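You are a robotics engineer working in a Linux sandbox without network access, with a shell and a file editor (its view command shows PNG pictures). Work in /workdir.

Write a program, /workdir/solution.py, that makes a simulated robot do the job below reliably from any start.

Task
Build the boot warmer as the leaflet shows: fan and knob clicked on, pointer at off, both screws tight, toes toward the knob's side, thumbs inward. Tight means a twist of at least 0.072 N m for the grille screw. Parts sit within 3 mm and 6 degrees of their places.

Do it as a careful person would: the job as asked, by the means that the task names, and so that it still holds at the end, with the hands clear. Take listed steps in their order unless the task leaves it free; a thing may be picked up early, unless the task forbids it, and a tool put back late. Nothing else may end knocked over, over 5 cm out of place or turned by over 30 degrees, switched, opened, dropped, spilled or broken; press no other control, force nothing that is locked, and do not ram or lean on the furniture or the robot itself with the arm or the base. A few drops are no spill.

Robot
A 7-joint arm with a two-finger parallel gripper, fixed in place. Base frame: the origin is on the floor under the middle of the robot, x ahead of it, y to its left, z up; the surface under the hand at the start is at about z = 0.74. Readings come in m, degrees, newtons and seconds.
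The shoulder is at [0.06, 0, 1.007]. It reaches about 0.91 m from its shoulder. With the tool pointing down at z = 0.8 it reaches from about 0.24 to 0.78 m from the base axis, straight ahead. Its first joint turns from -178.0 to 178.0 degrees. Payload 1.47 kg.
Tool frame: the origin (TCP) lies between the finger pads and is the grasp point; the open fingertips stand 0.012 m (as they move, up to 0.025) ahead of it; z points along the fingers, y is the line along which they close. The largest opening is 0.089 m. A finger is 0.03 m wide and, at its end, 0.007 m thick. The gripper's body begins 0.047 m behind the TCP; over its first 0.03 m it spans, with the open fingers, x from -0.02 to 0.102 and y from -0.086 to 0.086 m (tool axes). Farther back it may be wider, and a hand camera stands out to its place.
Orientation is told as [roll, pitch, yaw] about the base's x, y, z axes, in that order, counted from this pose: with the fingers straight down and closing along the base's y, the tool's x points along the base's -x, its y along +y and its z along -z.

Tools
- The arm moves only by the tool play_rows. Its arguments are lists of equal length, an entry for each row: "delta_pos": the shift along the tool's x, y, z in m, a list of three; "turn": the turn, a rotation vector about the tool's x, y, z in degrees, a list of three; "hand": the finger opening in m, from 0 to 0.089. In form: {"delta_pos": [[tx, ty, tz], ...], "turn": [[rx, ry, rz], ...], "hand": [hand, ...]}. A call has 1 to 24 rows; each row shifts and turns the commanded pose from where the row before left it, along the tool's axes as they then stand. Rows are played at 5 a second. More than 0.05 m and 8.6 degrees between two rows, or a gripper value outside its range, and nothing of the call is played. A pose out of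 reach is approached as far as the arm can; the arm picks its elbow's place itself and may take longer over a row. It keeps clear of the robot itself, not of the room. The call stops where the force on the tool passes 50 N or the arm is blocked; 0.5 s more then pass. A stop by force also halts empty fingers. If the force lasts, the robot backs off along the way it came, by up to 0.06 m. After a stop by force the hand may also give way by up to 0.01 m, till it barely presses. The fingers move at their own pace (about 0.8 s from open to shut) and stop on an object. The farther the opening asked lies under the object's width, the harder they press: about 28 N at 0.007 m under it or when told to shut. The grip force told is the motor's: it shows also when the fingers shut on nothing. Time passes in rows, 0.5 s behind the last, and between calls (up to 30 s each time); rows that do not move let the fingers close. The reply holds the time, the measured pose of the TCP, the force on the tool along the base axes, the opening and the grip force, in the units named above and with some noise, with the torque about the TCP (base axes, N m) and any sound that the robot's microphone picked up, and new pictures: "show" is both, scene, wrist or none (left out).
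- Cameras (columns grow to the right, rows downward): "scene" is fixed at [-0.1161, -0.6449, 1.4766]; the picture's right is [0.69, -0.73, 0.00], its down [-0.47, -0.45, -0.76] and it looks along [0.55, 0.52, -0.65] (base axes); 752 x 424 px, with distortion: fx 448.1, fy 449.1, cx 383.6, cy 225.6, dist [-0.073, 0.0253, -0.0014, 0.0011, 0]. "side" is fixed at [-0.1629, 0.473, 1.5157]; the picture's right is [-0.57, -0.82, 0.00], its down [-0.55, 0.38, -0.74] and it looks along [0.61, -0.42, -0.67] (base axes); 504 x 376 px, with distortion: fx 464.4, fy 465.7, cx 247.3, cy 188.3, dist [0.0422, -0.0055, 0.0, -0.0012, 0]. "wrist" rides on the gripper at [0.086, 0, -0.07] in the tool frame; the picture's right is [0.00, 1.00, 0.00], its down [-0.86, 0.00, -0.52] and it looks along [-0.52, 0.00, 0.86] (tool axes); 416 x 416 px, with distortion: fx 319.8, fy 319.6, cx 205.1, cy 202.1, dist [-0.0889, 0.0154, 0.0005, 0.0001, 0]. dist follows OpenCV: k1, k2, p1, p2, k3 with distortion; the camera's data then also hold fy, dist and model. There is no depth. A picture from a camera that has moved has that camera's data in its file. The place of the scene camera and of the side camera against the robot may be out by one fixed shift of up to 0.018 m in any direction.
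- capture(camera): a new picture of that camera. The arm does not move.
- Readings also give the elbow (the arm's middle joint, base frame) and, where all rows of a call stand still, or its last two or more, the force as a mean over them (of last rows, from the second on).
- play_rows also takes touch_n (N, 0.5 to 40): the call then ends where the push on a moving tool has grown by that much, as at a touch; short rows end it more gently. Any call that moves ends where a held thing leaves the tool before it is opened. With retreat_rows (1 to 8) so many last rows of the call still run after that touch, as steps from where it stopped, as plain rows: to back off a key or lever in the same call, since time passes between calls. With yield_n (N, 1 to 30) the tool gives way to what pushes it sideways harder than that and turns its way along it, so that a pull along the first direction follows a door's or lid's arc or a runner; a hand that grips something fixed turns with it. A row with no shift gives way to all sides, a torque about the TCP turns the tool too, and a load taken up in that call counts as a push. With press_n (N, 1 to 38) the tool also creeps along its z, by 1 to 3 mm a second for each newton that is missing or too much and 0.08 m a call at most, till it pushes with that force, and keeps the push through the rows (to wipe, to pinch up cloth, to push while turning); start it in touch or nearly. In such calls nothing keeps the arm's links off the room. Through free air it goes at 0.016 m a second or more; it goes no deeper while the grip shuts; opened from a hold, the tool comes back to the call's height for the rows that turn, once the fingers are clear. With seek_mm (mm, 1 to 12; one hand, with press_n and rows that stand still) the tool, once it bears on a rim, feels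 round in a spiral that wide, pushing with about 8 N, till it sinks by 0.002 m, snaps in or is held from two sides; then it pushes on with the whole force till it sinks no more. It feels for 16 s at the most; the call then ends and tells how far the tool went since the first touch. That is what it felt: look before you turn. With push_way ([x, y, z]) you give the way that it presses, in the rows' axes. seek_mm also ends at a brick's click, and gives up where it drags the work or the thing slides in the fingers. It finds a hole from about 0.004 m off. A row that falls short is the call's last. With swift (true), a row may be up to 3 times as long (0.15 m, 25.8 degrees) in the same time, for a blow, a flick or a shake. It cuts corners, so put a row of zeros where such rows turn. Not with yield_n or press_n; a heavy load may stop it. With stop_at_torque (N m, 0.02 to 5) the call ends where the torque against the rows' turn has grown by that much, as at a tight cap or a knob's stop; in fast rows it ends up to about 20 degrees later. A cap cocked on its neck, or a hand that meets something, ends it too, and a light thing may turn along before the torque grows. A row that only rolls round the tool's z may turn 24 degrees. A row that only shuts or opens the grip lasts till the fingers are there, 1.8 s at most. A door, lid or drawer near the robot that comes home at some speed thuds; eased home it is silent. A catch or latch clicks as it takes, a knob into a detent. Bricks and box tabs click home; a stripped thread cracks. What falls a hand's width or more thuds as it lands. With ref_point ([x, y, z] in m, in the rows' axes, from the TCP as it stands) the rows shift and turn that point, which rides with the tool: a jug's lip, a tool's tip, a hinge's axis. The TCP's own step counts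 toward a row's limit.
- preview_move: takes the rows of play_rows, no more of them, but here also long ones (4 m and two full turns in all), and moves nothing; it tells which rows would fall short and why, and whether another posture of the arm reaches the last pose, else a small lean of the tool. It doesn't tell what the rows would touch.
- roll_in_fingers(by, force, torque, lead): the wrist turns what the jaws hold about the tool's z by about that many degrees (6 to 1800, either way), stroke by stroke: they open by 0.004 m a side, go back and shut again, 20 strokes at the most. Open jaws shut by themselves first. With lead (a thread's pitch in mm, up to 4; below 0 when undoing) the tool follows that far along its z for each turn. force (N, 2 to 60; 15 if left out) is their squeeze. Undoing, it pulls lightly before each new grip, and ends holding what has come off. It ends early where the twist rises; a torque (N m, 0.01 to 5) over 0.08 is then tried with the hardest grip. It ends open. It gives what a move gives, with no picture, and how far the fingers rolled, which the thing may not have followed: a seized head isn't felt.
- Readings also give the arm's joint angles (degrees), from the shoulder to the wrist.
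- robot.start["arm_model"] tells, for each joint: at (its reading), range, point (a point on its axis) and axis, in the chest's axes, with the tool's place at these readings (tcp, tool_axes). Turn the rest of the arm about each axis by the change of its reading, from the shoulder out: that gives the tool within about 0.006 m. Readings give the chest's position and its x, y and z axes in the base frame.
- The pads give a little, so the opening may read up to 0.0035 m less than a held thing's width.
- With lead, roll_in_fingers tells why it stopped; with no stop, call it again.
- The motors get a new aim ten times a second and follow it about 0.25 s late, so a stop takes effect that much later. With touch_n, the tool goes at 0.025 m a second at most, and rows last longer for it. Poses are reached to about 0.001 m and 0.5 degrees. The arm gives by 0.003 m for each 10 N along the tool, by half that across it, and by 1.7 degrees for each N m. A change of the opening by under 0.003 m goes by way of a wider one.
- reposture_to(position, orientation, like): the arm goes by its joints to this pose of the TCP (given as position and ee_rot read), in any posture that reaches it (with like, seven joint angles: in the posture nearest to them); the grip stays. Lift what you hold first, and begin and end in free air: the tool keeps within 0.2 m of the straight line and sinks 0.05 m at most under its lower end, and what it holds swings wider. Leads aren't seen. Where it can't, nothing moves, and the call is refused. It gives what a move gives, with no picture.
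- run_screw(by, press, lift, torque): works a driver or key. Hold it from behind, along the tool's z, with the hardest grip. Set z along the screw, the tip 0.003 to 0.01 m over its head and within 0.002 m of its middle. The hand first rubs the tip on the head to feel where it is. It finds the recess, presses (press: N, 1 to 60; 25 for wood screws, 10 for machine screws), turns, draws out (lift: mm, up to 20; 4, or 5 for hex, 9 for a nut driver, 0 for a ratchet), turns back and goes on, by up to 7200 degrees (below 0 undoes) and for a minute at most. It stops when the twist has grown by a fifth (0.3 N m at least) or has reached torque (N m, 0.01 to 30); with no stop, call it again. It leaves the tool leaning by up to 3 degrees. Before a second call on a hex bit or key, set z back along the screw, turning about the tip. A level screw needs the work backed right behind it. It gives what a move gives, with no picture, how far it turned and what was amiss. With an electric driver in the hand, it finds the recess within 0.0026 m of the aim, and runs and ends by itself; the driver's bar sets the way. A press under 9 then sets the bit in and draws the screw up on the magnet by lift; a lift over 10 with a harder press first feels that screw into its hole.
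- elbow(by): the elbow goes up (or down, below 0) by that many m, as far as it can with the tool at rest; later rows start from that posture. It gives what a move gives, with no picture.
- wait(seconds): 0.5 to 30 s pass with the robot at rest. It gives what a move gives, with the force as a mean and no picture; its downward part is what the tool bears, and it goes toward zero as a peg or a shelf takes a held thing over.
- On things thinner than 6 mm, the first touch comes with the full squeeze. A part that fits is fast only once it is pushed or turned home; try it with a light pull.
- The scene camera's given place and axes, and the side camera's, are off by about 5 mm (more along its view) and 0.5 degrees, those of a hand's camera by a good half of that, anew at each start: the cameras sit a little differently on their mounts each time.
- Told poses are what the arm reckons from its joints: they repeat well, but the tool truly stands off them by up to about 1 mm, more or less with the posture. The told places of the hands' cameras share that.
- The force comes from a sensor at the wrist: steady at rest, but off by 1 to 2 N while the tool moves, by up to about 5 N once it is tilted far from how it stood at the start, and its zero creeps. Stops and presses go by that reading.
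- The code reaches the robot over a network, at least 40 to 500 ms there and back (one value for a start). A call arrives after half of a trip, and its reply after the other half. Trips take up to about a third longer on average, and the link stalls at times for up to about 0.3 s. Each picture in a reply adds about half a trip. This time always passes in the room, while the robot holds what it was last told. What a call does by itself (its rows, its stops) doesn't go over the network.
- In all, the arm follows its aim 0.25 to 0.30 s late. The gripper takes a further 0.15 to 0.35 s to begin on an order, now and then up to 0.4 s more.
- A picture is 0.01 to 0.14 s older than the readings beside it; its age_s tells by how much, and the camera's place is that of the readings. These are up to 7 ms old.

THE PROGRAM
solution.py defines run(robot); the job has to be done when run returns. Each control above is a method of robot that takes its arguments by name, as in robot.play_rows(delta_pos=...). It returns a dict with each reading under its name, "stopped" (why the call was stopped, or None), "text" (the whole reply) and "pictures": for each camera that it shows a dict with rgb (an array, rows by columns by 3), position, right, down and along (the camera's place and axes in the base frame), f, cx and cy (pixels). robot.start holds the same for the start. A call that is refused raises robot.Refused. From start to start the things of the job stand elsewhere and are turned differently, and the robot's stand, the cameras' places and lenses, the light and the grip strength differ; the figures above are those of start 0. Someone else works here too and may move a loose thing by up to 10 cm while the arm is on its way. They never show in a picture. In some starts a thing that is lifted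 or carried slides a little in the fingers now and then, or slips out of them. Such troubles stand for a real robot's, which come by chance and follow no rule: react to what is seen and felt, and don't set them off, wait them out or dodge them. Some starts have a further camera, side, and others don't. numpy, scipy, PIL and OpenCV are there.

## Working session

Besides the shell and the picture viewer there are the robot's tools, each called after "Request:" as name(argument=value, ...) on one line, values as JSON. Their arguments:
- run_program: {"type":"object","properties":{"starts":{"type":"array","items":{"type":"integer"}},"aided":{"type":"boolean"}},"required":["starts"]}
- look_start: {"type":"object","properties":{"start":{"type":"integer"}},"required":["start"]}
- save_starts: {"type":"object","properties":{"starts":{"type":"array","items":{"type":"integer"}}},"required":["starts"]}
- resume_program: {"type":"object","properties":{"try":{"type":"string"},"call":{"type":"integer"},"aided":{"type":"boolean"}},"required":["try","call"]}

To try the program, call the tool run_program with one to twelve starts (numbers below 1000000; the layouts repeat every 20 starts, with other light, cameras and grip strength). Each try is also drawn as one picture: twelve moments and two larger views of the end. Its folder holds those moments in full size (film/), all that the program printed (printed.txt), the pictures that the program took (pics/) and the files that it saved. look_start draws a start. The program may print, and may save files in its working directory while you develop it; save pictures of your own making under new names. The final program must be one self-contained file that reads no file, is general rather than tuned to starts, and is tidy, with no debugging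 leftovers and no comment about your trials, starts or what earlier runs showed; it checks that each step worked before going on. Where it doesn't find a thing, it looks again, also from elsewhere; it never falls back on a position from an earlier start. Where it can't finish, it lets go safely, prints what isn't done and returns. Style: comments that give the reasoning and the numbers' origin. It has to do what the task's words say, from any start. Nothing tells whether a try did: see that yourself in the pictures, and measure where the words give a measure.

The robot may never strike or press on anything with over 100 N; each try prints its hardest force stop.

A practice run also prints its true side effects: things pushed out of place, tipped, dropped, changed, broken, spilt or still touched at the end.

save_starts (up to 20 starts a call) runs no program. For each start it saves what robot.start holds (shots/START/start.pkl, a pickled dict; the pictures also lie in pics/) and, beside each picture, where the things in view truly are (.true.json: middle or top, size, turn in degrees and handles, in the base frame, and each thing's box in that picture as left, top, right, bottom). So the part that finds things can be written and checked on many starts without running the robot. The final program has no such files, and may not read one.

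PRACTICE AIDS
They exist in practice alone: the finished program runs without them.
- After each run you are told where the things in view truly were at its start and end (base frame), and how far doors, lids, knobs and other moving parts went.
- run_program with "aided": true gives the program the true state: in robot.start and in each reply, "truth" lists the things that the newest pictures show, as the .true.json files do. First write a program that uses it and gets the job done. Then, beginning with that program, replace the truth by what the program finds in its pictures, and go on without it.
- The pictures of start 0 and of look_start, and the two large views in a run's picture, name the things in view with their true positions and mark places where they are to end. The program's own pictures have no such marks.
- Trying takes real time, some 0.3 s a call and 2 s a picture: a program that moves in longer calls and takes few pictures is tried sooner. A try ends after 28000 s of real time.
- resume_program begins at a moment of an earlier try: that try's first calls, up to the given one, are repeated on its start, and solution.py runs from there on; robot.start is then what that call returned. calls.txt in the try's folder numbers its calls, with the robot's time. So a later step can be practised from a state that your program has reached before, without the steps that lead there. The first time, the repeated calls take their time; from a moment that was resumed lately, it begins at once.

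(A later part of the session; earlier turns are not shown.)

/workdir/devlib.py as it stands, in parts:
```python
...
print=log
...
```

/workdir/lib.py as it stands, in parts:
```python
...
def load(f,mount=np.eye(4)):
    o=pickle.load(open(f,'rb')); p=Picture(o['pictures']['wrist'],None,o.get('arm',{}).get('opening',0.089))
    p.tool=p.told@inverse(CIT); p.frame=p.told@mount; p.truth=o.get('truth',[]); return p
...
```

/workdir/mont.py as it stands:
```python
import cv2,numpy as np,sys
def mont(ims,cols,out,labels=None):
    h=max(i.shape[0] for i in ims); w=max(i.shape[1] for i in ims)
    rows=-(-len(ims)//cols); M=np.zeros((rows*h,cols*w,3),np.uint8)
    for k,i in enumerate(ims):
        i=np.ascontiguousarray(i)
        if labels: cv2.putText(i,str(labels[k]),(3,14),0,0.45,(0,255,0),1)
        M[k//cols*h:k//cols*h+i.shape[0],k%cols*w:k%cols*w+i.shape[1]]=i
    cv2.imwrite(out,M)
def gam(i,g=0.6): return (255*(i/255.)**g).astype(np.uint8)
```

```bash
cd /workdir && cat src/f_arm.py src/g_plan.py src/h_steps.py lib.py t3.py
```

```text
# ---------------------------------------------------------------- the arm

DOWN = np.diag([-1.0, 1.0, -1.0])  # the tool's axes at roll, pitch and yaw 0


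def tool_axes(yaw, tilt=0.0):
    """The tool with its camera toward yaw, and its fingers swung that way by tilt from straight down."""
    return rotation([0, 0, yaw + 180]) @ DOWN @ rotation([0, tilt, 0])


def azimuth(point):
    return heading(np.asarray(point) - SHOULDER)


def blend(one, other, share):
    """The pose a share of the way from one pose to another."""
    turn = rotation_vector(one[:3, :3].T @ other[:3, :3])
    return pose(one[:3, 3] + share * (other[:3, 3] - one[:3, 3]), one[:3, :3] @ rotation(share * turn))


def gap_between(one, other):
    """The distance and the angle between two poses."""
    return np.linalg.norm(one[:3, 3] - other[:3, 3]), np.linalg.norm(rotation_vector(one[:3, :3].T @ other[:3, :3]))


class Chain:
    """The arm's kinematics, from the robot's own model."""

    def __init__(self, start):
        model = start["arm_model"]
        chest = pose(start["chest position"], np.array(start["chest axes"]).T)
        self.at, self.limits = np.array(model["at"]), np.array(model["range"])
        self.points, self.axes = carry(chest, model["point"]), unit(np.array(model["axis"]) @ chest[:3, :3].T)
        self.tool = chest @ pose(model["tcp"], Rotation.from_matrix(np.array(model["tool_axes"]).T).as_matrix())

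    def forward(self, joints):
        """The tool's pose, and each joint's point and axis."""
        moved, points, axes = np.eye(4), [], []
        for point, axis, change in zip(self.points, self.axes, joints - self.at):
            points.append(moved[:3, :3] @ point + moved[:3, 3])
            axes.append(moved[:3, :3] @ axis)
            turn = rotation(axis * change)
            moved = moved @ pose(point - turn @ point, turn)
        return moved @ self.tool, np.array(points), np.array(axes)

    def solve(self, tool):
        """Joint angles for a pose, with the elbow up and clear of the joints' ends, or None."""
        wrist = carry(tool, [0, 0, -0.247])
        if np.linalg.norm(wrist - SHOULDER) > 0.725:  # upper arm, forearm and the wrist's offset together
            return None
        facing = azimuth(wrist)
        roll = wrap(facing - heading(np.cross(UP, tool[:3, 1])))
        # The third joint stays at 0, unless swinging the elbow out is what keeps the last joint off its end.
        for swing in (0, 35, -35) if abs(roll) > 140 else (0,):
            joints, free = np.array([facing - swing, 10, swing, 95, 0, 65, roll], float), [0, 1, 3, 4, 5, 6]
            for _ in range(30):
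                reached, points, axes = self.forward(joints)
                turn = cv2.Rodrigues(tool[:3, :3] @ reached[:3, :3].T)[0].ravel()
                miss = np.r_[tool[:3, 3] - reached[:3, 3], 0.3 * turn]
                if np.linalg.norm(miss) < 1e-4:
                    joints[6] = wrap(joints[6])
                    # The elbow is straight at 23 degrees.
                    if joints[3] > 40 and np.all(np.abs(joints - self.limits.mean(1)) < np.ptp(self.limits, axis=1) / 2 - 12):
                        return joints
                    break
                slopes = np.vstack([np.cross(axes, reached[:3, 3] - points).T, 0.3 * axes.T])[:, free]
                step = slopes.T @ np.linalg.solve(slopes @ slopes.T + 1e-4 * np.eye(6), miss)
                joints[free] += np.degrees(step) * min(1, 0.4 / np.abs(step).max())
        return None

    def links(self, joints):
        """Points along the forearm and the wrist, which are about 0.11 m thick."""
        points = self.forward(joints)[1]
        flange = points[6] + unit(points[6] - self.forward(joints)[0][:3, 3]) * 0.097
        return np.vstack([np.linspace(points[3], points[5], 9), np.linspace(points[5], flange, 3)])


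def strain(joints):
    """How awkward a posture is: a wrist rolled far, an elbow nearly straight or swung out, a wrist nearly in line."""
    return (ramp(abs(joints[6]), 110, 165) + 2 * ramp(joints[3], 60, 40) + ramp(abs(joints[2]), 0, 20)
            + ramp(abs(joints[5]), 25, 5) + ramp(abs(joints[4]), 60, 110))


class Arm:
    """The robot's controls. aim is the commanded pose, which the rows count from, and tool is the measured one."""

    def __init__(self, robot):
        self.robot, self.chain = robot, Chain(robot.start)
        self.mount = np.eye(4)  # the hand camera's true pose against its told one
        self.note(robot.start)
        self.aim, self.hand = self.tool, min(self.opening, WIDE_OPEN)
        self.heard = ""

    def note(self, reply):
        self.reply = reply
        self.tool = pose(reply["position"], Rotation.from_euler("xyz", reply["ee_rot"], degrees=True).as_matrix() @ DOWN)
        self.opening, self.joints = reply["opening"], np.array(reply["joint angles"])

    def look(self):
        picture = Picture(self.robot.capture(camera="wrist")["pictures"]["wrist"], self.tool, self.opening)
        picture.frame = picture.told @ self.mount
        return picture

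    def move(self, goal, touch=None, stride=0.04, rest=0):
        """Goes straight to a pose, stopping where the push grows by touch N. Tells whether it got there."""
        start = self.aim
        length, angle = gap_between(start, goal)
        count = int(max(1, np.ceil(length / stride), np.ceil(angle / 8)))
        poses = [blend(start, goal, min(row / count, 1)) for row in range(count + rest + 1)]
        steps = [inverse(before) @ after for before, after in zip(poses, poses[1:])]
        for first in range(0, len(steps), 24):
            rows = steps[first:first + 24]
            self.note(self.robot.play_rows(delta_pos=[row[:3, 3].tolist() for row in rows],
                                           turn=[rotation_vector(row[:3, :3]).tolist() for row in rows],
                                           hand=[float(self.hand)] * len(rows), **({"touch_n": touch} if touch else {})))
            self.heard += "".join(line for line in self.reply["text"].split("\n") if line.startswith("heard"))
            if self.reply["stopped"]:
                self.aim = self.tool
                if "on the row's line" in self.reply["text"] and length > MM:
                    share = (self.tool[:3, 3] - start[:3, 3]) @ (goal[:3, 3] - start[:3, 3]) / length ** 2
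                    self.aim = blend(start, goal, share)
                return False
        length, angle = gap_between(self.tool, goal)
        arrived = length < 6 * MM and angle < 3
        self.aim = goal if arrived else self.tool
        return arrived

    def grip(self, opening):
        self.hand = float(np.clip(opening, 0, WIDE_OPEN))
        self.move(self.aim, rest=2)

    def swing(self, goal, joints):
        """Goes by the joints to a pose in free air. Tells whether it got there."""
        angles = Rotation.from_matrix(goal[:3, :3] @ DOWN).as_euler("xyz", degrees=True)
        try:
            self.note(self.robot.reposture_to(position=goal[:3, 3].tolist(), orientation=angles.tolist(), like=joints.tolist()))
        except self.robot.Refused:
            return False
        arrived = not self.reply["stopped"] and gap_between(self.tool, goal)[0] < 6 * MM
        self.aim = goal if arrived else self.tool
        return arrived
# ---------------------------------------------------------------- room, grasps and paths

FAR = 0.03  # more room than this makes no difference
SQUEEZE = 9 * MM  # asked this far under a thing's width, the fingers press their hardest


def room(points, extra, things):
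    """The least room between points, each of which needs some extra, and the bench or the things."""
    least = min(FAR, np.min(points[:, 2] - extra) - TABLE)
    extra = np.broadcast_to(extra, len(points))
    middle = points.mean(0)
    span = np.linalg.norm(points - middle, axis=1).max() + extra.max()
    for thing in things:
        body = thing.kind.body
        centre = carry(thing.frame, body.middle)
        if np.linalg.norm(centre - middle) < span + body.radius + least:
            near = np.linalg.norm(points - centre, axis=1) < body.radius + least + extra
            if near.any():
                least = min(least, np.min(body.distance(carry(inverse(thing.frame), points[near])) - extra[near]))
    return least


def hand_room(tool, opening, things):
    points, extra = hand_points(round(opening / MM))
    return room(carry(tool, points), extra, things)


class Grasp:
    """A way to hold a thing: hold is the thing's pose in the tool frame."""

    def __init__(self, grip, hold, cost):
        self.width, self.hold, self.cost = grip.width, hold, cost
        self.gap = 6 * MM  # between each pad and the thing as the hand comes down

    def tool(self, frame):
        return frame @ inverse(self.hold)

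    @property
    def opening(self):
        return min(self.width + 2 * self.gap, WIDE_OPEN)


def grasps(kind, frame, floor=None, tilts=(0, 15, -15, 30, -30, 40, -40, 50, -50, 60, -60)):
    """Families of grasps on a thing where it rests, the best first. A family shares the tool's direction.

    floor is the least height over the thing's foot that the fingers may come to.
    """
    families = []
    sideways, deep = (grid.ravel() for grid in np.meshgrid(np.arange(-12, 12.1, 1.5) * MM, np.arange(-50, 50.1, 1.5) * MM))
    for grip, side in itertools.product(kind.grips, (1, -1)):
        closing = side * frame[:3, :3] @ grip.axis
        if abs(closing[2]) > 0.35:
            continue
        steepest = unit(-UP + closing * closing[2])
        centre, tip = grip.face.mean(0), tip_depth(grip.width)
        for tilt in tilts:
            axes = frame[:3, :3].T @ np.stack([np.cross(closing, steepest), closing, steepest], 1) @ rotation([0, tilt, 0])
            face, skin = (grip.face - centre) @ axes, (kind.shape.skin - centre) @ axes
            # Each choice sets the middle of the fingertips' ends sideways and deep from the middle of the face.
            ends = np.stack([sideways, 0 * deep, deep], 1)
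            corners = np.array([[x, y, 0] for x in (-PAD_HALF_WIDTH, PAD_HALF_WIDTH) for y in (-1, 1)]) * [1, grip.width / 2 + 0.013, 1]
            lowest = centre + (ends[:, None] + corners) @ axes.T
            usable = carry(frame, lowest)[..., 2].min(1) > carry(frame, kind.shape.corners)[:, 2].min() + 2.4 * MM
            if floor is not None:
                usable &= lowest[..., 2].min(1) > floor
            ends = ends[usable]
            across, short = face[:, 0] - ends[:, :1], ends[:, 2:] - face[:, 2]
            touched = (np.abs(across) < PAD_HALF_WIDTH - MM) & (short > 0) & (short < PAD_LENGTH - 4 * MM)
            full = min(1, 2 * PAD_HALF_WIDTH / grip.size[0]) * min(1, 0.036 / grip.size[1])
            cover = np.minimum(touched.mean(1) / full, 1)
            ends, touched, cover = (values[cover > 0.25] for values in (ends, touched, cover))
            # Whatever stands out beyond the faces must miss the fingers, and everything must miss the palm.
            across, short = skin[:, 0] - ends[:, :1], ends[:, 2:] - skin[:, 2]
            struck = (np.abs(skin[:, 1]) > grip.width / 2 + 1.2 * MM) & (np.abs(across) < PAD_HALF_WIDTH + 2 * MM) & (short > -2 * MM)
            struck |= (across > -0.025) & (short > tip - PALM - 4 * MM)
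            patch = centre + (touched @ face / touched.sum(1, keepdims=True)) @ axes.T
            # Best is much of the pads on the faces, over the thing's axis, low down, and with the tool upright.
            cost = (grip.cost + abs(tilt) / 12 + 4 * (1 - cover) + np.linalg.norm((patch - centre)[:, :2], axis=1) / 0.005
                    + np.abs(ends[:, 0]) / 0.02 + patch[:, 2] / 0.05 + 0.15 * np.maximum(ends[:, 2] - face[:, 2].max(), 0) / MM)
            order = [index for index in np.argsort(cost) if not struck[index].any()]
            if order:
                families.append([Grasp(grip, inverse(pose(centre + axes @ (ends[index] - tip * UP), axes)), cost[index])
                                 for index in order[:60]])
    return sorted(families, key=lambda family: family[0].cost)


def backed(tool, by):
    return tool @ pose(-by * UP)


def raised(tool, by):
    return shifted(tool, by * UP)


class Planner:
    """Chooses grasps and paths that keep the hand, the arm and what it holds clear of the things on the bench."""

    LOOK = 0.085  # the last look at a thing is from this far behind the grasp

    def __init__(self, chain, bench):
        self.chain, self.bench = chain, bench

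    def reach_cost(self, tools, things):
        """How awkward the arm is in a run of poses; infinite if it cannot take them in one posture, or has no room."""
        solved = []
        for tool in tools:
            joints = self.chain.solve(tool)
            if joints is None or room(self.chain.links(joints), 0.06, things) < 0.005:
                return np.inf
            solved.append(joints)
        return max(map(strain, solved)) if np.ptp(solved, axis=0).max() < 70 else np.inf

    def pick_room(self, grasp, frame, things):
        """The hand's room on its way in and up. Sets the grasp's gap to share the room between both sides of the fingers."""
        tool, best = grasp.tool(frame), (-np.inf, 0)
        for gap in (6 * MM, 4.5 * MM, 3 * MM):
            least = hand_room(tool, min(grasp.width + 2 * gap, WIDE_OPEN), things)
            if least > best[0] + 0.5 * MM:
                best = (least, gap)
            if least > 2.3 * MM or least < -4 * MM:
                break
        least, grasp.gap = best
        for way in [backed(tool, by) for by in (0.015, 0.035, 0.06, self.LOOK)] + [raised(tool, by) for by in (0.02, 0.05)]:
            if least > 0:
                least = min(least, hand_room(way, grasp.opening, things))
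        return least

    def lowest(self, grasp, goal, slack, things):
        """How far above a goal a held thing must be let go for the hand to have room, and that room."""
        for short in np.arange(0, slack + MM / 2, MM):
            least = hand_room(raised(grasp.tool(goal), short), grasp.width + 6 * MM, things)
            if least > 1.2 * MM or least < short - slack - 8 * MM:
                break
        for by in (0.02, 0.045, 0.08):
            if least > 0:
                least = min(least, hand_room(raised(grasp.tool(goal), short + by), grasp.width + 6 * MM, things))
        return short, least

    def transfer(self, thing, goals, slack=0.0, floor=None, ignore=(), bound=np.inf):
        """The best grasp that takes a thing to one of the goals: (cost, grasp, goal, how far above it to let go)."""
        things, best = self.bench.all(but=(thing, *ignore)), (bound, None, None, 0)
        for family in grasps(thing.kind, thing.frame, floor):
            if family[0].cost >= best[0]:
                break
            ends = [(goal, family[0].tool(goal)) for goal in goals]
            ends = [(goal, tool, angle_between(tool[:3, 2], -UP)) for goal, tool in ends]
            if min(tilt for _, _, tilt in ends) > 61:
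                continue
            tool = family[0].tool(thing.frame)
            pick_cost = self.reach_cost([tool, backed(tool, self.LOOK), raised(tool, 0.05)], things)
            place_costs, failures = {}, 0
            for grasp in family:
                if grasp.cost + pick_cost >= best[0] or failures > 25:
                    break
                least = self.pick_room(grasp, thing.frame, things)
                if least < 1.5 * MM:
                    failures += 1 if least > -12 * MM else 6
                    continue
                cost = grasp.cost + pick_cost + 2 * ramp(least, 2.4 * MM, 1.5 * MM) + ramp(grasp.gap, 6 * MM, 3 * MM)
                for index, (goal, end, tilt) in enumerate(ends):
                    if tilt > 61 or cost + tilt / 15 + place_costs.get(index, 0) >= best[0]:
                        continue
                    short, least = self.lowest(grasp, goal, slack, things)
                    if least > 1.0 * MM:
                        if index not in place_costs:
                            place_costs[index] = self.reach_cost([end, raised(end, 0.1)], things)
                        total = cost + tilt / 15 + place_costs[index] + short / 0.01 + ramp(least, 3 * MM, MM)
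                        if total < best[0]:
                            best = (total, grasp, goal, short)
        return best

    def has_room(self, tool, joints, opening, load, margin):
        """Whether hand, arm and load (points in the tool frame, or None) keep a margin from everything."""
        things = self.bench.all()
        return (hand_room(tool, opening, things) > margin and room(self.chain.links(joints), 0.06, things) > 0
                and (load is None or room(carry(tool, load), 0, things) > margin))

    def line_is_free(self, start, end, opening, load, margin):
        """Whether a straight move has room. Its first 20 mm only need to be no worse than touching."""
        length, angle = gap_between(start, end)
        things = self.bench.all()
        for share in np.linspace(0, 1, 2 + int(length / 0.015 + angle / 6))[1:]:
            tool, needed = blend(start, end, share), margin if share * length > 0.02 else 0
            if hand_room(tool, opening, things) < needed or (load is not None and room(carry(tool, load), 0, things) < needed):
                return False
        return True

    def aloft(self, tool, opening, load):
        """Poses above a pose, with their joint angles, that can be reached from it in a straight line; the nearest first.

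        In them the hand and its load are above the tallest loose part, wherever that may have been put meanwhile.
        """
        points = hand_points(round(opening / MM))[0]
        low = carry(tool, points if load is None else np.vstack([points, load]))[:, 2].min()
        inward = unit((SHOULDER - tool[:3, 3]) * [1, 1, 0])
        own, found = self.chain.solve(tool), []
        for more in (0, 0.05, 0.1, 0.17):
            for pull in (0, 0.03, 0.07, 0.12, 0.2):
                above = shifted(tool, (max(TABLE + 0.135 - low, 0) + more) * UP + pull * inward)
                joints = self.chain.solve(above)
                if joints is not None and (own is None or np.abs(joints - own).max() < 80) \
                        and self.has_room(above, joints, opening, load, 0.018) \
                        and self.line_is_free(tool, above, opening, load, MM):
                    found.append((above, joints))
                    break
        return found

    def swing_is_free(self, start, end, opening, load):
        for share in np.linspace(0, 1, 3 + int(np.abs(end - start).max() / 4))[1:-1]:
            joints = start + share * (end - start)
            if not self.has_room(self.chain.forward(joints)[0], joints, opening, load, 0.015):
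                return False
        return True

    def routes(self, tool, joints, goal, opening, load):
        """Lists of (pose, joints) from above the tool to above the goal: straight over, or by a pose near the robot."""
        starts, ends = self.aloft(tool, opening, load), self.aloft(goal, opening, load)
        if starts and gap_between(starts[0][0], tool)[0] < MM:
            starts[0] = (tool, joints)
        pairs = sorted(itertools.product(range(len(starts)), range(len(ends))), key=sum)
        for first, last in pairs:
            if self.swing_is_free(starts[first][1], ends[last][1], opening, load):
                yield [starts[first], ends[last]]
        for first, last in pairs:
            facing = (azimuth(tool[:3, 3]) + azimuth(goal[:3, 3])) / 2
            via = pose(SHOULDER + spin(facing)[:3, 0] * 0.42 + 0.1 * UP, tool_axes(facing))
            stops = [starts[first], (via, self.chain.solve(via)), ends[last]]
            if all(self.swing_is_free(one[1], other[1], opening, load) for one, other in zip(stops, stops[1:])):
                yield stops
# ---------------------------------------------------------------- the leaflet's steps

class Seat:
    """A part's place on the base, in mm from the middle of its top: where the foot ends up and where it first meets
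    its mate, which way it is turned, and by how much it may drop home where the hand cannot follow it."""

    def __init__(self, kind, at, foot, entry, yaw=0, slack=0, floor=None, clicks=False):
        self.kind, self.frame = kind, spin(yaw, np.array([*at, foot]) * MM)
        self.depth, self.slack, self.clicks = (entry - foot) * MM, slack * MM, clicks
        self.floor = None if floor is None else floor * MM  # the fingers must stay so high over the foot
        self.thing = None

    def goals(self, base):
        same = twins(SCREW if self.kind is FAN else self.kind)  # the fan may go on at any turn
        return [base @ self.frame @ twin for twin in same]


def leaflet_steps():
    """The seats in the leaflet's order. A screw's seat is where it stands on its thread, before it is turned."""
    return [Seat(FAN, POCKET, -35, -20, clicks=True), Seat(FILTER, POCKET, -8, 0, floor=9.2), Seat(GRILLE, POCKET, 0, 8),
            *[Seat(SCREW, at, -6.7, 4, floor=12.5) for at in SCREW_HOLES],
            Seat(KNOB, KNOB_SHAFT, 0, 12, clicks=True),  # its pointer is then toward -x, where OFF is printed
            *[Seat(POD, at, -31, 0, slack=12, floor=21) for at in BOOT_SOCKETS],
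            *[Seat(BOOT_TUBE, at, -19, 0, floor=21) for at in BOOT_SOCKETS],
            *[Seat(COLLAR, at, 0, 91, slack=26) for at in BOOT_SOCKETS],
            *[Seat(BOOT, at, 72, 91) for at in BOOT_SOCKETS],
            *[Seat(GLOVE_TUBE, at, -22, 0, floor=24) for at in GLOVE_SOCKETS],
            *[Seat(GLOVE, at, 27, 43, yaw) for at, yaw in zip(GLOVE_SOCKETS, (0, 180))]]
import sys,glob,pickle,json,time
for _f in sorted(glob.glob('/workdir/src/*.py')): exec(compile(open(_f).read(),_f,'exec'))
from mont import mont,gam
def cam_in_tool(st):
    m=st['arm_model']; A=np.array(st['chest axes']).T
    T=pose(A@m['tcp']+st['chest position'],Rotation.from_matrix(A@np.array(m['tool_axes']).T).as_matrix())
    return inverse(T)@Picture(st['pictures']['wrist']).told
CIT=cam_in_tool(pickle.load(open('/workdir/shots/0/start.pkl','rb')))
def load(f,mount=np.eye(4)):
    o=pickle.load(open(f,'rb')); p=Picture(o['pictures']['wrist'],None,o.get('arm',{}).get('opening',0.089))
    p.tool=p.told@inverse(CIT); p.frame=p.told@mount; p.truth=o.get('truth',[]); return p
def overlay(p,shape,frame,size=280,g=0.75,others=(),half=None):
    c=p.project(carry(frame,shape.middle)); u=p.project(carry(frame,shape.corners)); h=half or max(18,np.abs(u-c).max()*1.15); k=size/2/h
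    im=cv2.warpAffine(gam(p.rgb,g)[...,::-1].copy(),np.array([[k,0,size/2-k*c[0]],[0,k,size/2-k*c[1]]]),(size,size),flags=cv2.INTER_CUBIC)
    e=Edges(p,shape,frame,2,others)
    for q,w,o in zip(p.project(carry(frame,e.points)),e.weights,e.offsets):
        cv2.circle(im,tuple(((q-c)*k*8+size*4).astype(int)),8,(0,255,0) if abs(o)<.7 and w>.3 else (0,0,255),-1,cv2.LINE_AA,3)
    return im
def draw(p,shapes,g=0.8):
    im=gam(p.rgb,g)[...,::-1].copy()
    for sh,F in shapes:
        if p.shows(carry(F,sh.corners))==0: continue
        e=Edges(p,sh,F,2,[s for s in shapes if s[1] is not F])
        for q,w,o in zip(p.project(carry(F,e.points)),e.weights,e.offsets): cv2.circle(im,tuple((q*8).astype(int)),4,(0,255,0) if abs(o)<1 and w>.3 else (0,0,255),-1,cv2.LINE_AA,3)
    return im
def xyy(F): return (np.round(F[:3,3]*1000,1).tolist(),round(float(heading(F[:,0])),1))
from lib import *
for s in map(int,sys.argv[1:]):
    M,B,Lf=pickle.load(open(f'runs/029_start{s}/cal.p','rb'))
    S=[load(f,M) for f in sorted(glob.glob(f'runs/029_start{s}/[sb]*.pkl'))]
    b=Bench(B,Lf,S)
    import os
    if os.path.exists(f'runs/029_start{s}/things.p'): b.things=[Thing(next(k for k in LOOSE_KINDS if k.name==n),F) for n,F in pickle.load(open(f'runs/029_start{s}/things.p','rb'))]
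    else: b.search(S); pickle.dump([(t.kind.name,t.frame) for t in b.things],open(f'runs/029_start{s}/things.p','wb'))
    ch=Chain(pickle.load(open(f'shots/{s}/start.pkl','rb'))); P=Planner(ch,b); print('start',s)
    for seat in leaflet_steps():
        t0=time.time(); c=[(P.transfer(t,seat.goals(B),seat.slack,seat.floor),t) for t in b.of(seat.kind) if not t.fitted]
        (cost,g,goal,short),t=min(c,key=lambda a:a[0][0]); r=np.linalg.norm((t.frame[:3,3]-SHOULDER)[:2])
        if g is None: print('  ',seat.kind.name,'NONE r',r.round(2),round(time.time()-t0,1)); goal=seat.goals(B)[0]
        else:
            T=inverse(g.hold); t1=time.time(); load_=carry(g.hold,seat.kind.shape.skin); a=raised(g.tool(t.frame),0.03); b.things.remove(t)
            rt=next(P.routes(a,ch.solve(a),raised(g.tool(goal),seat.depth+.012),g.width,load_),None); b.things.append(t)
            print('  ',seat.kind.name,f'r {r:.2f} cost {cost:.1f} w {g.width*1e3:.0f} gap {g.gap*1e3:.1f} tilt {angle_between(T[:3,2],-UP):.0f} tips',(carry(T,[0,0,tip_depth(g.width)])*1e3).round(1),f'short {short*1e3:.0f} q7 {ch.solve(g.tool(t.frame))[6]:.0f} {ch.solve(g.tool(goal))[6]:.0f} t {t1-t0:.1f} {time.time()-t1:.1f}',rt and len(rt))
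        t.frame=goal; t.fitted=True
```

View /workdir/start0/pics/000_scene.png

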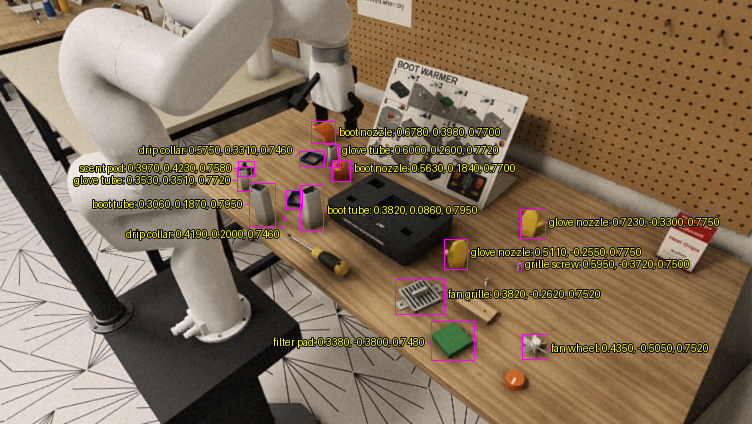

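```bash
cd /workdir && cat solution.py && cat runs/018_start0/solution.py && cat drvlib.py | head -120; ls v | head -50; cat mont.py
```

```text
import sys; sys.path.insert(0,'/workdir')
from devlib import *
def run(robot):
    a=mkarm(robot); a.hand=0.089
    P=np.array([t['centre'] for t in robot.start['truth']]); az0=45 if np.median(np.degrees(np.arctan2(P[:,1],P[:,0]-.06)))>22 and np.degrees(np.arctan2(P[:,1],P[:,0]-.06)).min()>-20 else 0
    def ring(r,z,phi,az):
        R=Y(az+180)@rodr([0,np.radians(31+phi),0]); c=np.array([.06+r*np.cos(np.radians(az)),r*np.sin(np.radians(az)),z])
        return c-R@CAMP,R
    views=[(0.44,1.13,0,az0+d) for d in (50,25,0,-25,-50)]+[(0.56,1.15,20,az0+d) for d in (-50,-30,-10,10,30,50)]
    a.go(a.p+[0,0,max(0,1.05-a.p[2])])
    for i,v in enumerate(views):
        a.repost(*ring(*v)); a.snap(f's{i:02d}'); a.show(str(v))
    # dark patch in the survey -> base, then four upright views of it
    best=None
    for i in (2,7,8):
        c=pickle.load(open(f's{i:02d}.pkl','rb'))['pictures']['wrist']; g=c['rgb'].astype(float).mean(2)
        from camlib import project
        X,Yy=np.meshgrid(np.arange(0.2,0.8,.005),np.arange(-.3,.7,.005)); U=project(c,np.stack([X.ravel(),Yy.ravel(),0*X.ravel()+.795],1))
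        ok=(U>0).all(1)&(U<415).all(1)&~((U[:,1]>240)&(np.abs(U[:,0]-205)>70)); Ui=U.clip(0,415).astype(int); px=c['rgb'][Ui[:,1],Ui[:,0]].astype(float)
        d=(ok&(px.max(1)<115)&(px[:,0]-px[:,2]<12)).reshape(X.shape).astype(np.float32)
        best=d if best is None else np.maximum(best,d)
    s=cv2.GaussianBlur(best*((np.hypot(X-.06,Yy)>.36)),(0,0),14); k=np.unravel_index(s.argmax(),s.shape); B=np.array([X[k],Yy[k],.795]); print('base',B)
    for i,(yaw,d) in enumerate([(180,.33),(90,.30),(30,.3),(-90,.30)]):
        p,R=view(B,d,[0,0,az0+yaw]); a.repost(p,R); a.snap(f'b{i}'); a.show('b')
import sys; sys.path.insert(0,'/workdir')
from drvlib import *
from devlib import *
def run(robot):
    a=mkarm(robot); a.hand=0.0
    a.go(hand=0.02,still=1); a.go(a.p+[0,0,0.1]); a.go(hand=0.055)
    hd=np.radians(92.1); d=np.array([np.cos(hd),np.sin(hd),0]); lg=0.05
    G=np.array([0.3126,-0.0011,0])-lg*d; yaw=92.1-180
    p=np.r_[G[:2],0.746+tip(0.033)]
    a.hop(p+[0,0,0.05],Y(yaw),0.96); a.go(p,still=2,step=0.02)
    a.go(hand=0.0,still=2); a.show('shut')
    a.go(p+[0,0,0.22]); H=inhand(a,'d_up',guess(87,[0,0,0.0145],lg),lg)
    g=0.0145; L=lg+0.101
    def at(tilt,slope,T):
        R=Y(-90)@rodr([0,-np.radians(tilt),0]); s=np.radians(slope)
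        return T-L*np.array([0,np.cos(s),-np.sin(s)])-g*R[:,2],R
    T=Bp(-106,51,-14)
    a.go(*at(47,50.2,T+np.array([0,-0.04,0.06])))
    a.go(*at(47,50.2,T),touch_n=3); a.show('in')
    T=Bp(-110,51,-14)
    for k in range(1,11):
        a.go(*at(47*(1-k/10),50.2+39.8*k/10,T),still=2); a.show(f'arc{k}'); H=inhand(a,f'd_arc{k}',guess(min(87,alpha(H)-(8.7 if k>1 else 0)),carry(H,[0,0,-lg]),lg),lg)
        if alpha(H)<9: break
    p,R=at(0,90,T); p=p+R[:,0]*(-carry(H,[0,0,-lg])[0]-0.001); p[1]=Bp(-109.5,0)[1]-carry(H,[0,0,-lg])[0]-0.002
    a.go(p,R,still=2); H=inhand(a,'d_fin',guess(0,carry(H,[0,0,-lg]),lg),lg)
    a.go(a.p+[0,-0.012,0],still=2); a.show('off')
    a.go(a.p+[0,0,0.06],still=2);  H=inhand(a,'d_free',H,lg)
    t=carry(H,[0,0,0.101]); R=Y(180)
    a.go(Bp(0,-29,40)-R@t,R,still=2); H=inhand(a,'d_over',H,lg)
    a.go(Bp(0,-29,19)-R@t,R,still=2); H=inhand(a,'d_near',H,lg)
    pickle.dump(H,open('H.pkl','wb'))
    o=a.last=robot.run_screw(by=3000,press=8,lift=4,torque=0.12); a.show('run'); a.sync(); H=inhand(a,'d_ran',H,lg)
from mfit import *
import devlib
V=np.vstack
c=lambda d,l: circle(d,-l,steps=16)
DRV=Shape([Solid(a) for a in [V([c(1,-101),c(5.5,-96),c(5.5,0)]),V([c(19.4,0),c(26.4,5),c(24,22)]),V([c(24,22),c(31.8,44),c(33,83)]),V([c(33,83),c(32,92),c(26.7,97.5),c(13.6,100.5)])]])
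def inhand(a,name,H,lg):
    d=a.snap(name); p=Picture(d); T=p.told@inverse(CIT); p.frame=p.told@MOUNT; F=T@H
    fr=np.array([np.r_[T[:3,0],0,0,0],np.r_[T[:3,1],0,0,0],np.r_[T[:3,2],0,0,0],np.r_[0,0,0,T[:3,1]],np.r_[0,0,0,T[:3,0]]])
    F,s=fit(DRV,F,[p],fr,reaches=(20,15,10,6,4,3,2)); H=inverse(T)@F
    devlib.log('   ',name,round(s,2),'alpha',np.degrees(np.arctan2(H[0,2],H[2,2])).round(1),'G',(carry(H,[0,0,-lg])*1000).round(1),'tip',(carry(H,[0,0,.101])*1000).round(1))
    cv2.imwrite(name+'_o.png',overlay(p,DRV,F,416,half=208))
    return H
def alpha(H): return np.degrees(np.arctan2(H[0,2],H[2,2]))
def guess(al,G,lg): R=rotation([0,al,0]); return pose(np.array(G)+R[:,2]*lg,R)
a.png
b.png
c.png
s0.png
sc0.png
sc1.png
sc2.png
sc3.png
sc4.png
top.png
import cv2,numpy as np,sys
def mont(ims,cols,out,labels=None):
    h=max(i.shape[0] for i in ims); w=max(i.shape[1] for i in ims)
    rows=-(-len(ims)//cols); M=np.zeros((rows*h,cols*w,3),np.uint8)
    for k,i in enumerate(ims):
        i=np.ascontiguousarray(i)
        if labels: cv2.putText(i,str(labels[k]),(3,14),0,0.45,(0,255,0),1)
        M[k//cols*h:k//cols*h+i.shape[0],k%cols*w:k%cols*w+i.shape[1]]=i
    cv2.imwrite(out,M)
def gam(i,g=0.6): return (255*(i/255.)**g).astype(np.uint8)
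```

```bash
cd /workdir && ls shots/0 shots/0/pics && python3 - <<'E'
import json,glob,numpy as np
print(json.dumps(json.load(open(glob.glob('shots/0/pics/*scene*.true.json')[0])))[:700])
E
```

```text
shots/0:
pics
start.pkl

shots/0/pics:
000_scene.json
000_scene.png
000_scene.true.json
000_side.json
000_side.png
000_side.true.json
000_wrist.json
000_wrist.png
000_wrist.true.json
{"time_s": 0.0, "things": [{"name": "filter pad", "centre": [0.338, -0.38, 0.748], "size": [0.058, 0.058, 0.016], "yaw": 76.0, "tilt": 0, "foot_top_z": [0.74, 0.756], "box": [431, 321, 474, 360]}, {"name": "fan grille", "centre": [0.382, -0.262, 0.752], "size": [0.066, 0.108, 0.025], "yaw": -107.0, "tilt": 0, "foot_top_z": [0.74, 0.765], "box": [395, 279, 444, 314]}, {"name": "scent pod", "centre": [0.359, 0.294, 0.758], "size": [0.04, 0.03, 0.036], "yaw": 134.0, "tilt": 0, "foot_top_z": [0.74, 0.776]}, {"name": "boot tube", "centre": [0.306, 0.187, 0.795], "size": [0.04, 0.03, 0.11], "yaw": 103.0, "tilt": 0, "foot_top_z": [0.74, 0.85], "box": [249, 183, 275, 226]}, {"name": "drip collar", "
```

```bash
cd /workdir && python3 - <<'E'
import pickle,numpy as np
s=pickle.load(open('shots/0/start.pkl','rb'))
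print(s.keys()); m=s['arm_model']
for k in m: print(k,np.round(m[k],3).tolist())
E
grep -n "preview" -r runs/*/solution.py | head -3; cat devlib.py
```

```text
dict_keys(['stopped', 'text', 'clock', 'position', 'ee_rot', 'force', 'torque', 'opening', 'gripper_force', 'joint angles', 'elbow', 'chest position', 'chest axes', 'pictures', 'arm_model'])
at [55.02, -19.2, -41.59, 125.3, -13.39, 69.84, -160.14]
range [[-175.0, 175.0], [-116.0, 118.0], [-175.0, 175.0], [-3.0, 181.0], [-175.0, 175.0], [-95.0, 178.0], [-175.0, 175.0]]
point [[0.06, 0.0, 0.0], [0.06, 0.0, 0.0], [0.005, -0.079, 0.277], [0.055, -0.069, 0.29], [0.388, 0.032, 0.242], [0.388, 0.032, 0.242], [0.459, 0.058, 0.145]]
axis [[0.0, 0.0, 1.0], [-0.819, 0.573, 0.0], [-0.189, -0.27, 0.944], [-0.254, 0.942, 0.218], [0.883, 0.318, -0.345], [-0.338, 0.941, 0.001], [-0.001, 0.001, -1.0]]
import numpy as np, cv2, pickle, time
from scipy.spatial.transform import Rotation as Rot
R0=np.diag([-1.,1.,-1.])
def rpy2R(rpy): return Rot.from_euler('xyz',rpy,degrees=True).as_matrix()@R0
def R2rpy(R): return Rot.from_matrix(R@R0.T).as_euler('xyz',degrees=True)
def rodr(v): return cv2.Rodrigues(np.asarray(v,float))[0]
def rlog(R): return Rot.from_matrix(R).as_rotvec()
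def wrap(a,p=360): return (a+p/2)%p-p/2
class Kin:
    def __init__(s,start):
        m=start['arm_model']; c=np.array(start['chest position']); A=np.array(start['chest axes']).T
        s.at=np.array(m['at']); s.lim=np.array(m['range']); s.pt=np.array(m['point'])@A.T+c; s.ax=np.array(m['axis'])@A.T
        s.ax/=np.linalg.norm(s.ax,axis=1,keepdims=True)
        s.p=A@m['tcp']+c; s.R=Rot.from_matrix(A@np.array(m['tool_axes']).T).as_matrix()
    def fk(s,q):
        R=np.eye(3); t=np.zeros(3); P=[];A=[]
        for i in range(7):
            P.append(R@s.pt[i]+t); A.append(R@s.ax[i])
            Q=rodr(s.ax[i]*np.radians(q[i]-s.at[i])); t=t+R@(s.pt[i]-Q@s.pt[i]); R=R@Q
        return R@s.p+t,R@s.R,np.array(P),np.array(A)
    def ik(s,p,R):
        az=np.degrees(np.arctan2(p[1],p[0]-0.06)); yaw=np.degrees(np.arctan2(-R[0,1],R[1,1]))
        q=np.array([az,0,0,105,0,75,wrap(az-yaw+180)]); free=[0,1,3,4,5,6]
        for it in range(60):
            a,B,P,A=s.fk(q); e=np.r_[p-a,0.3*rlog(R@B.T)]
            if np.linalg.norm(e)<1e-5: q[6]=wrap(q[6]); return q
            J=np.vstack([np.cross(A,a-P).T,0.3*A.T])[:,free]
            d=J.T@np.linalg.solve(J@J.T+1e-4*np.eye(6),e)
            q[free]+=np.degrees(d)*min(1,0.4/np.abs(d).max())
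        return None
class Arm:
    def __init__(s,robot):
        s.r=robot; s.last=robot.start; s.sync(); s.hand=min(0.089,robot.start['opening']); s.kin=Kin(robot.start)
    def sync(s):
        s.p=np.array(s.last['position']); s.R=rpy2R(s.last['ee_rot'])
    def show(s,tag=''):
        o=s.last; print(tag,'t',o['clock'],'p',o['position'],o['ee_rot'],'F',o['force'],'T',o['torque'],'op',o['opening'],o['gripper_force'],'|',[l for l in o['text'].split('\n') if l.split(':')[0] not in ('clock','position','ee_rot','force','torque','opening','gripper_force','joint angles','elbow','chest position','chest axes',"joints allow a turn about the tool's z of")])
    def go(s,p=None,R=None,hand=None,step=0.045,ang=8,still=0,**kw):
        p=s.p if p is None else np.array(p,float); R=s.R if R is None else R
        if hand is not None: s.hand=hand
        rv=rlog(s.R.T@R)
        n=int(max(1,np.ceil(np.linalg.norm(p-s.p)/step),np.ceil(np.degrees(np.linalg.norm(rv))/ang)))
        d=(p-s.p)/n; Rc=s.R; rows=[]
        for i in range(n):
            rows.append(((Rc.T@d).tolist(),np.degrees(rv/n).tolist())); Rc=Rc@rodr(rv/n)
        rows+=[([0,0,0],[0,0,0])]*still
        for i in range(0,len(rows),24):
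            c=rows[i:i+24]
            s.last=s.r.play_rows(delta_pos=[a for a,b in c],turn=[b for a,b in c],hand=[s.hand]*len(c),**kw)
            if s.last['stopped']: s.sync(); return s.last
        s.p,s.R=p,R
        if np.linalg.norm(s.p-s.last['position'])>0.012 or kw.get('press_n'): 
            if not kw.get('press_n'): s.show('OFF')
            s.sync()
        return s.last
    def repost(s,p,R):
        q=s.kin.ik(np.array(p,float),R)
        q[6]=np.clip(q[6],-174,174)
        s.last=s.r.reposture_to(position=list(map(float,p)),orientation=R2rpy(R).tolist(),like=q.tolist()); s.p,s.R=np.array(p,float),R
        return q
    def hop(s,p,R,z=0.94):
        if s.p[2]<z-0.002: s.go([s.p[0],s.p[1],z])
        s.repost([p[0],p[1],max(z,p[2])],R)
        if p[2]<z: s.go(p,still=2)
    def snap(s,name,cam='wrist'):
        o=s.r.capture(camera=cam); c=o['pictures'][cam]; o['arm']={k:v for k,v in s.last.items() if k!='pictures'}
        pickle.dump(o,open(f'{name}.pkl','wb')); cv2.imwrite(f'{name}.png',c['rgb'][...,::-1]); return c
CAMP=np.array([0.086,0,-0.07]); CAMA=np.array([-0.517,0,0.856])
def view(target,dist,rpy):
    R=rpy2R(rpy); return np.array(target)-R@(CAMP+dist*CAMA),R
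import builtins
_log=None
def log(*a,**k):
    global _log
    if _log is None: _log=open('log.txt','w')
    builtins.print(*a,file=_log,flush=True,**k)
print=log
def tip(w): return 0.012+0.055*(np.sqrt(1-((w/2-0.009)/0.055)**2)-0.7643)
def Y(y): return rpy2R([0,0,y])
def Bp(u,v,z=0): return np.array([0.5136+v/1000,-0.0510-u/1000,0.795+z/1000])
def mkarm(robot):
    if 'arm_model' not in robot.start: robot.start['arm_model']=(s0:=pickle.load(open('/workdir/shots/0/start.pkl','rb')))['arm_model']
    a=Arm(robot); return a
def pick(a,k,xy,zt,yaw,w,sq=0.008,off=0,z=0.94):
    "returns the height of the TCP over the part's foot"
    a.go([a.p[0],a.p[1],max(z,a.p[2])],hand=min(0.089,w+0.02))
    p=np.r_[xy,0.74+zt+tip(w)]+Y(yaw)[:,0]*off
    a.hop(p+[0,0,0.04],Y(yaw),z); a.go(p,still=2,step=0.02); fix(a)
    a.go(hand=max(0,w-sq),still=2); a.show(k+' shut'); e=np.array(a.last['position'])-p; print('   err',e.round(4)*1000)
    a.go(p+[0,0,0.1]); return a.last['position'][2]-0.1-0.74
def fix(a):
    p,R=a.p.copy(),a.R.copy()
    e=p-np.array(a.last['position'])
    if np.linalg.norm(e)>0.00025:
        a.go(p+e,still=2); a.p=p
def foot(a,h,tag): 
    a.show(tag); print('    -> foot at',round((a.last['position'][2]-h-0.795)*1000,1),'uv',np.round([(-0.051-a.last['position'][1])*1000,(a.last['position'][0]-0.5136)*1000],1))
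def put(a,k,u,v,yaw,h,z0,z1,touch=3,off=0,z=0.94):
    p=Bp(u,v,z0)+[0,0,h]+Y(yaw)[:,0]*off
    a.hop(p,Y(yaw),z); fix(a); a.snap(k+'_over')
    a.go(p+[0,0,(z1-z0)/1000],touch_n=touch,step=0.003); foot(a,h,k+' touch')
def press(a,k,h,n,rows=6,**kw):
    a.go(still=rows,press_n=n,**kw); foot(a,h,f'{k} press {n} {kw}')
def strokes(a,off,half,n,shut=0.0,opn=0.0125,rows=None,**kw):
    "turn from -half to +half about the point off along the tool's x, then open and return"
    k=int(np.ceil(2*half/8.5)); z=[0,0,0]
    T=[];Hh=[]
    for i in range(n):
        T+=[z]+[[0,0,2*half/k]]*k+[z]+[[0,0,-2*half/k]]*k; Hh+=[shut]*(k+1)+[opn]*(k+1)
    a.last=a.r.play_rows(delta_pos=[z]*len(T),turn=T,hand=Hh,ref_point=[off,0,0],**kw)
def turn(a,off,by,hand,still=2,**kw):
    k=int(np.ceil(abs(by)/8.5)); z=[0,0,0]
    T=[[0,0,by/k]]*k+[z]*still
    a.last=a.r.play_rows(delta_pos=[z]*len(T),turn=T,hand=[hand]*len(T),ref_point=[off,0,0],**kw); a.hand=hand
    c=a.p+a.R[:,0]*off; a.R=a.R@rodr([0,0,np.radians(by)]); a.p=c-a.R[:,0]*off
    if a.last['stopped']: a.sync()
def twist(a,off):
    o=a.last; R=rpy2R(o['ee_rot']); r=R[:,0]*off
    return float((np.array(o['torque'])-np.cross(r,o['force']))[2])Traceback (most recent call last):
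  File "<stdin>", line 4, in <module>
    return _wrapfunc(a, 'round', decimals=decimals, out=out)
    return _wrapit(obj, method, *args, **kwds)
    result = getattr(arr, method)(*args, **kwds)
numpy._core._exceptions._UFuncOutputCastingError: Cannot cast ufunc 'multiply' output from dtype('float64') to dtype('bool') with casting rule 'same_kind'
```

```bash
cd /workdir && python3 - <<'E'
import json,glob,numpy as np
for s in range(20):
    T={}
    for f in glob.glob(f'shots/{s}/pics/*.true.json'):
        for t in json.load(open(f))['things']: T[tuple(t['centre'])]=t
    L=sorted([(np.hypot(c[0]-.06,c[1]),t['name']) for c,t in T.items()])
    print(s,len(L),'near',[f"{n} {r:.2f}" for r,n in L if r<0.30],'far',[f"{n} {r:.2f}" for r,n in L if r>0.72])
E
```

```text
0 16 near [] far ['boot nozzle 0.74', 'glove nozzle 0.74']
1 16 near [] far ['boot nozzle 0.74']
2 16 near [] far ['glove tube 0.76']
3 16 near [] far ['boot tube 0.73', 'drip collar 0.75']
4 16 near [] far ['glove tube 0.72', 'fan grille 0.76', 'drip collar 0.76']
5 16 near ['scent pod 0.29', 'glove tube 0.30'] far ['glove nozzle 0.72', 'glove nozzle 0.80']
6 16 near ['drip collar 0.26', 'scent pod 0.28'] far ['glove nozzle 0.76']
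7 16 near [] far ['glove nozzle 0.72', 'glove nozzle 0.75', 'boot nozzle 0.78', 'drip collar 0.80']
8 16 near [] far ['drip collar 0.75', 'drip collar 0.78', 'glove nozzle 0.79']
9 16 near [] far ['glove nozzle 0.74']
10 16 near [] far ['glove nozzle 0.73', 'boot tube 0.75', 'glove tube 0.79']
11 16 near [] far ['glove nozzle 0.74', 'glove nozzle 0.74', 'fan grille 0.85']
12 16 near [] far ['glove tube 0.76']
13 16 near [] far ['glove nozzle 0.75', 'drip collar 0.76']
14 16 near [] far ['glove nozzle 0.75', 'drip collar 0.76', 'fan grille 0.83']
15 16 near [] far ['glove nozzle 0.77', 'drip collar 0.82']
16 16 near [] far ['boot nozzle 0.82']
17 16 near [] far ['boot tube 0.76', 'filter pad 0.78', 'scent pod 0.81']
18 16 near [] far ['drip collar 0.73', 'boot nozzle 0.81']
19 16 near [] far ['fan grille 0.78']
```

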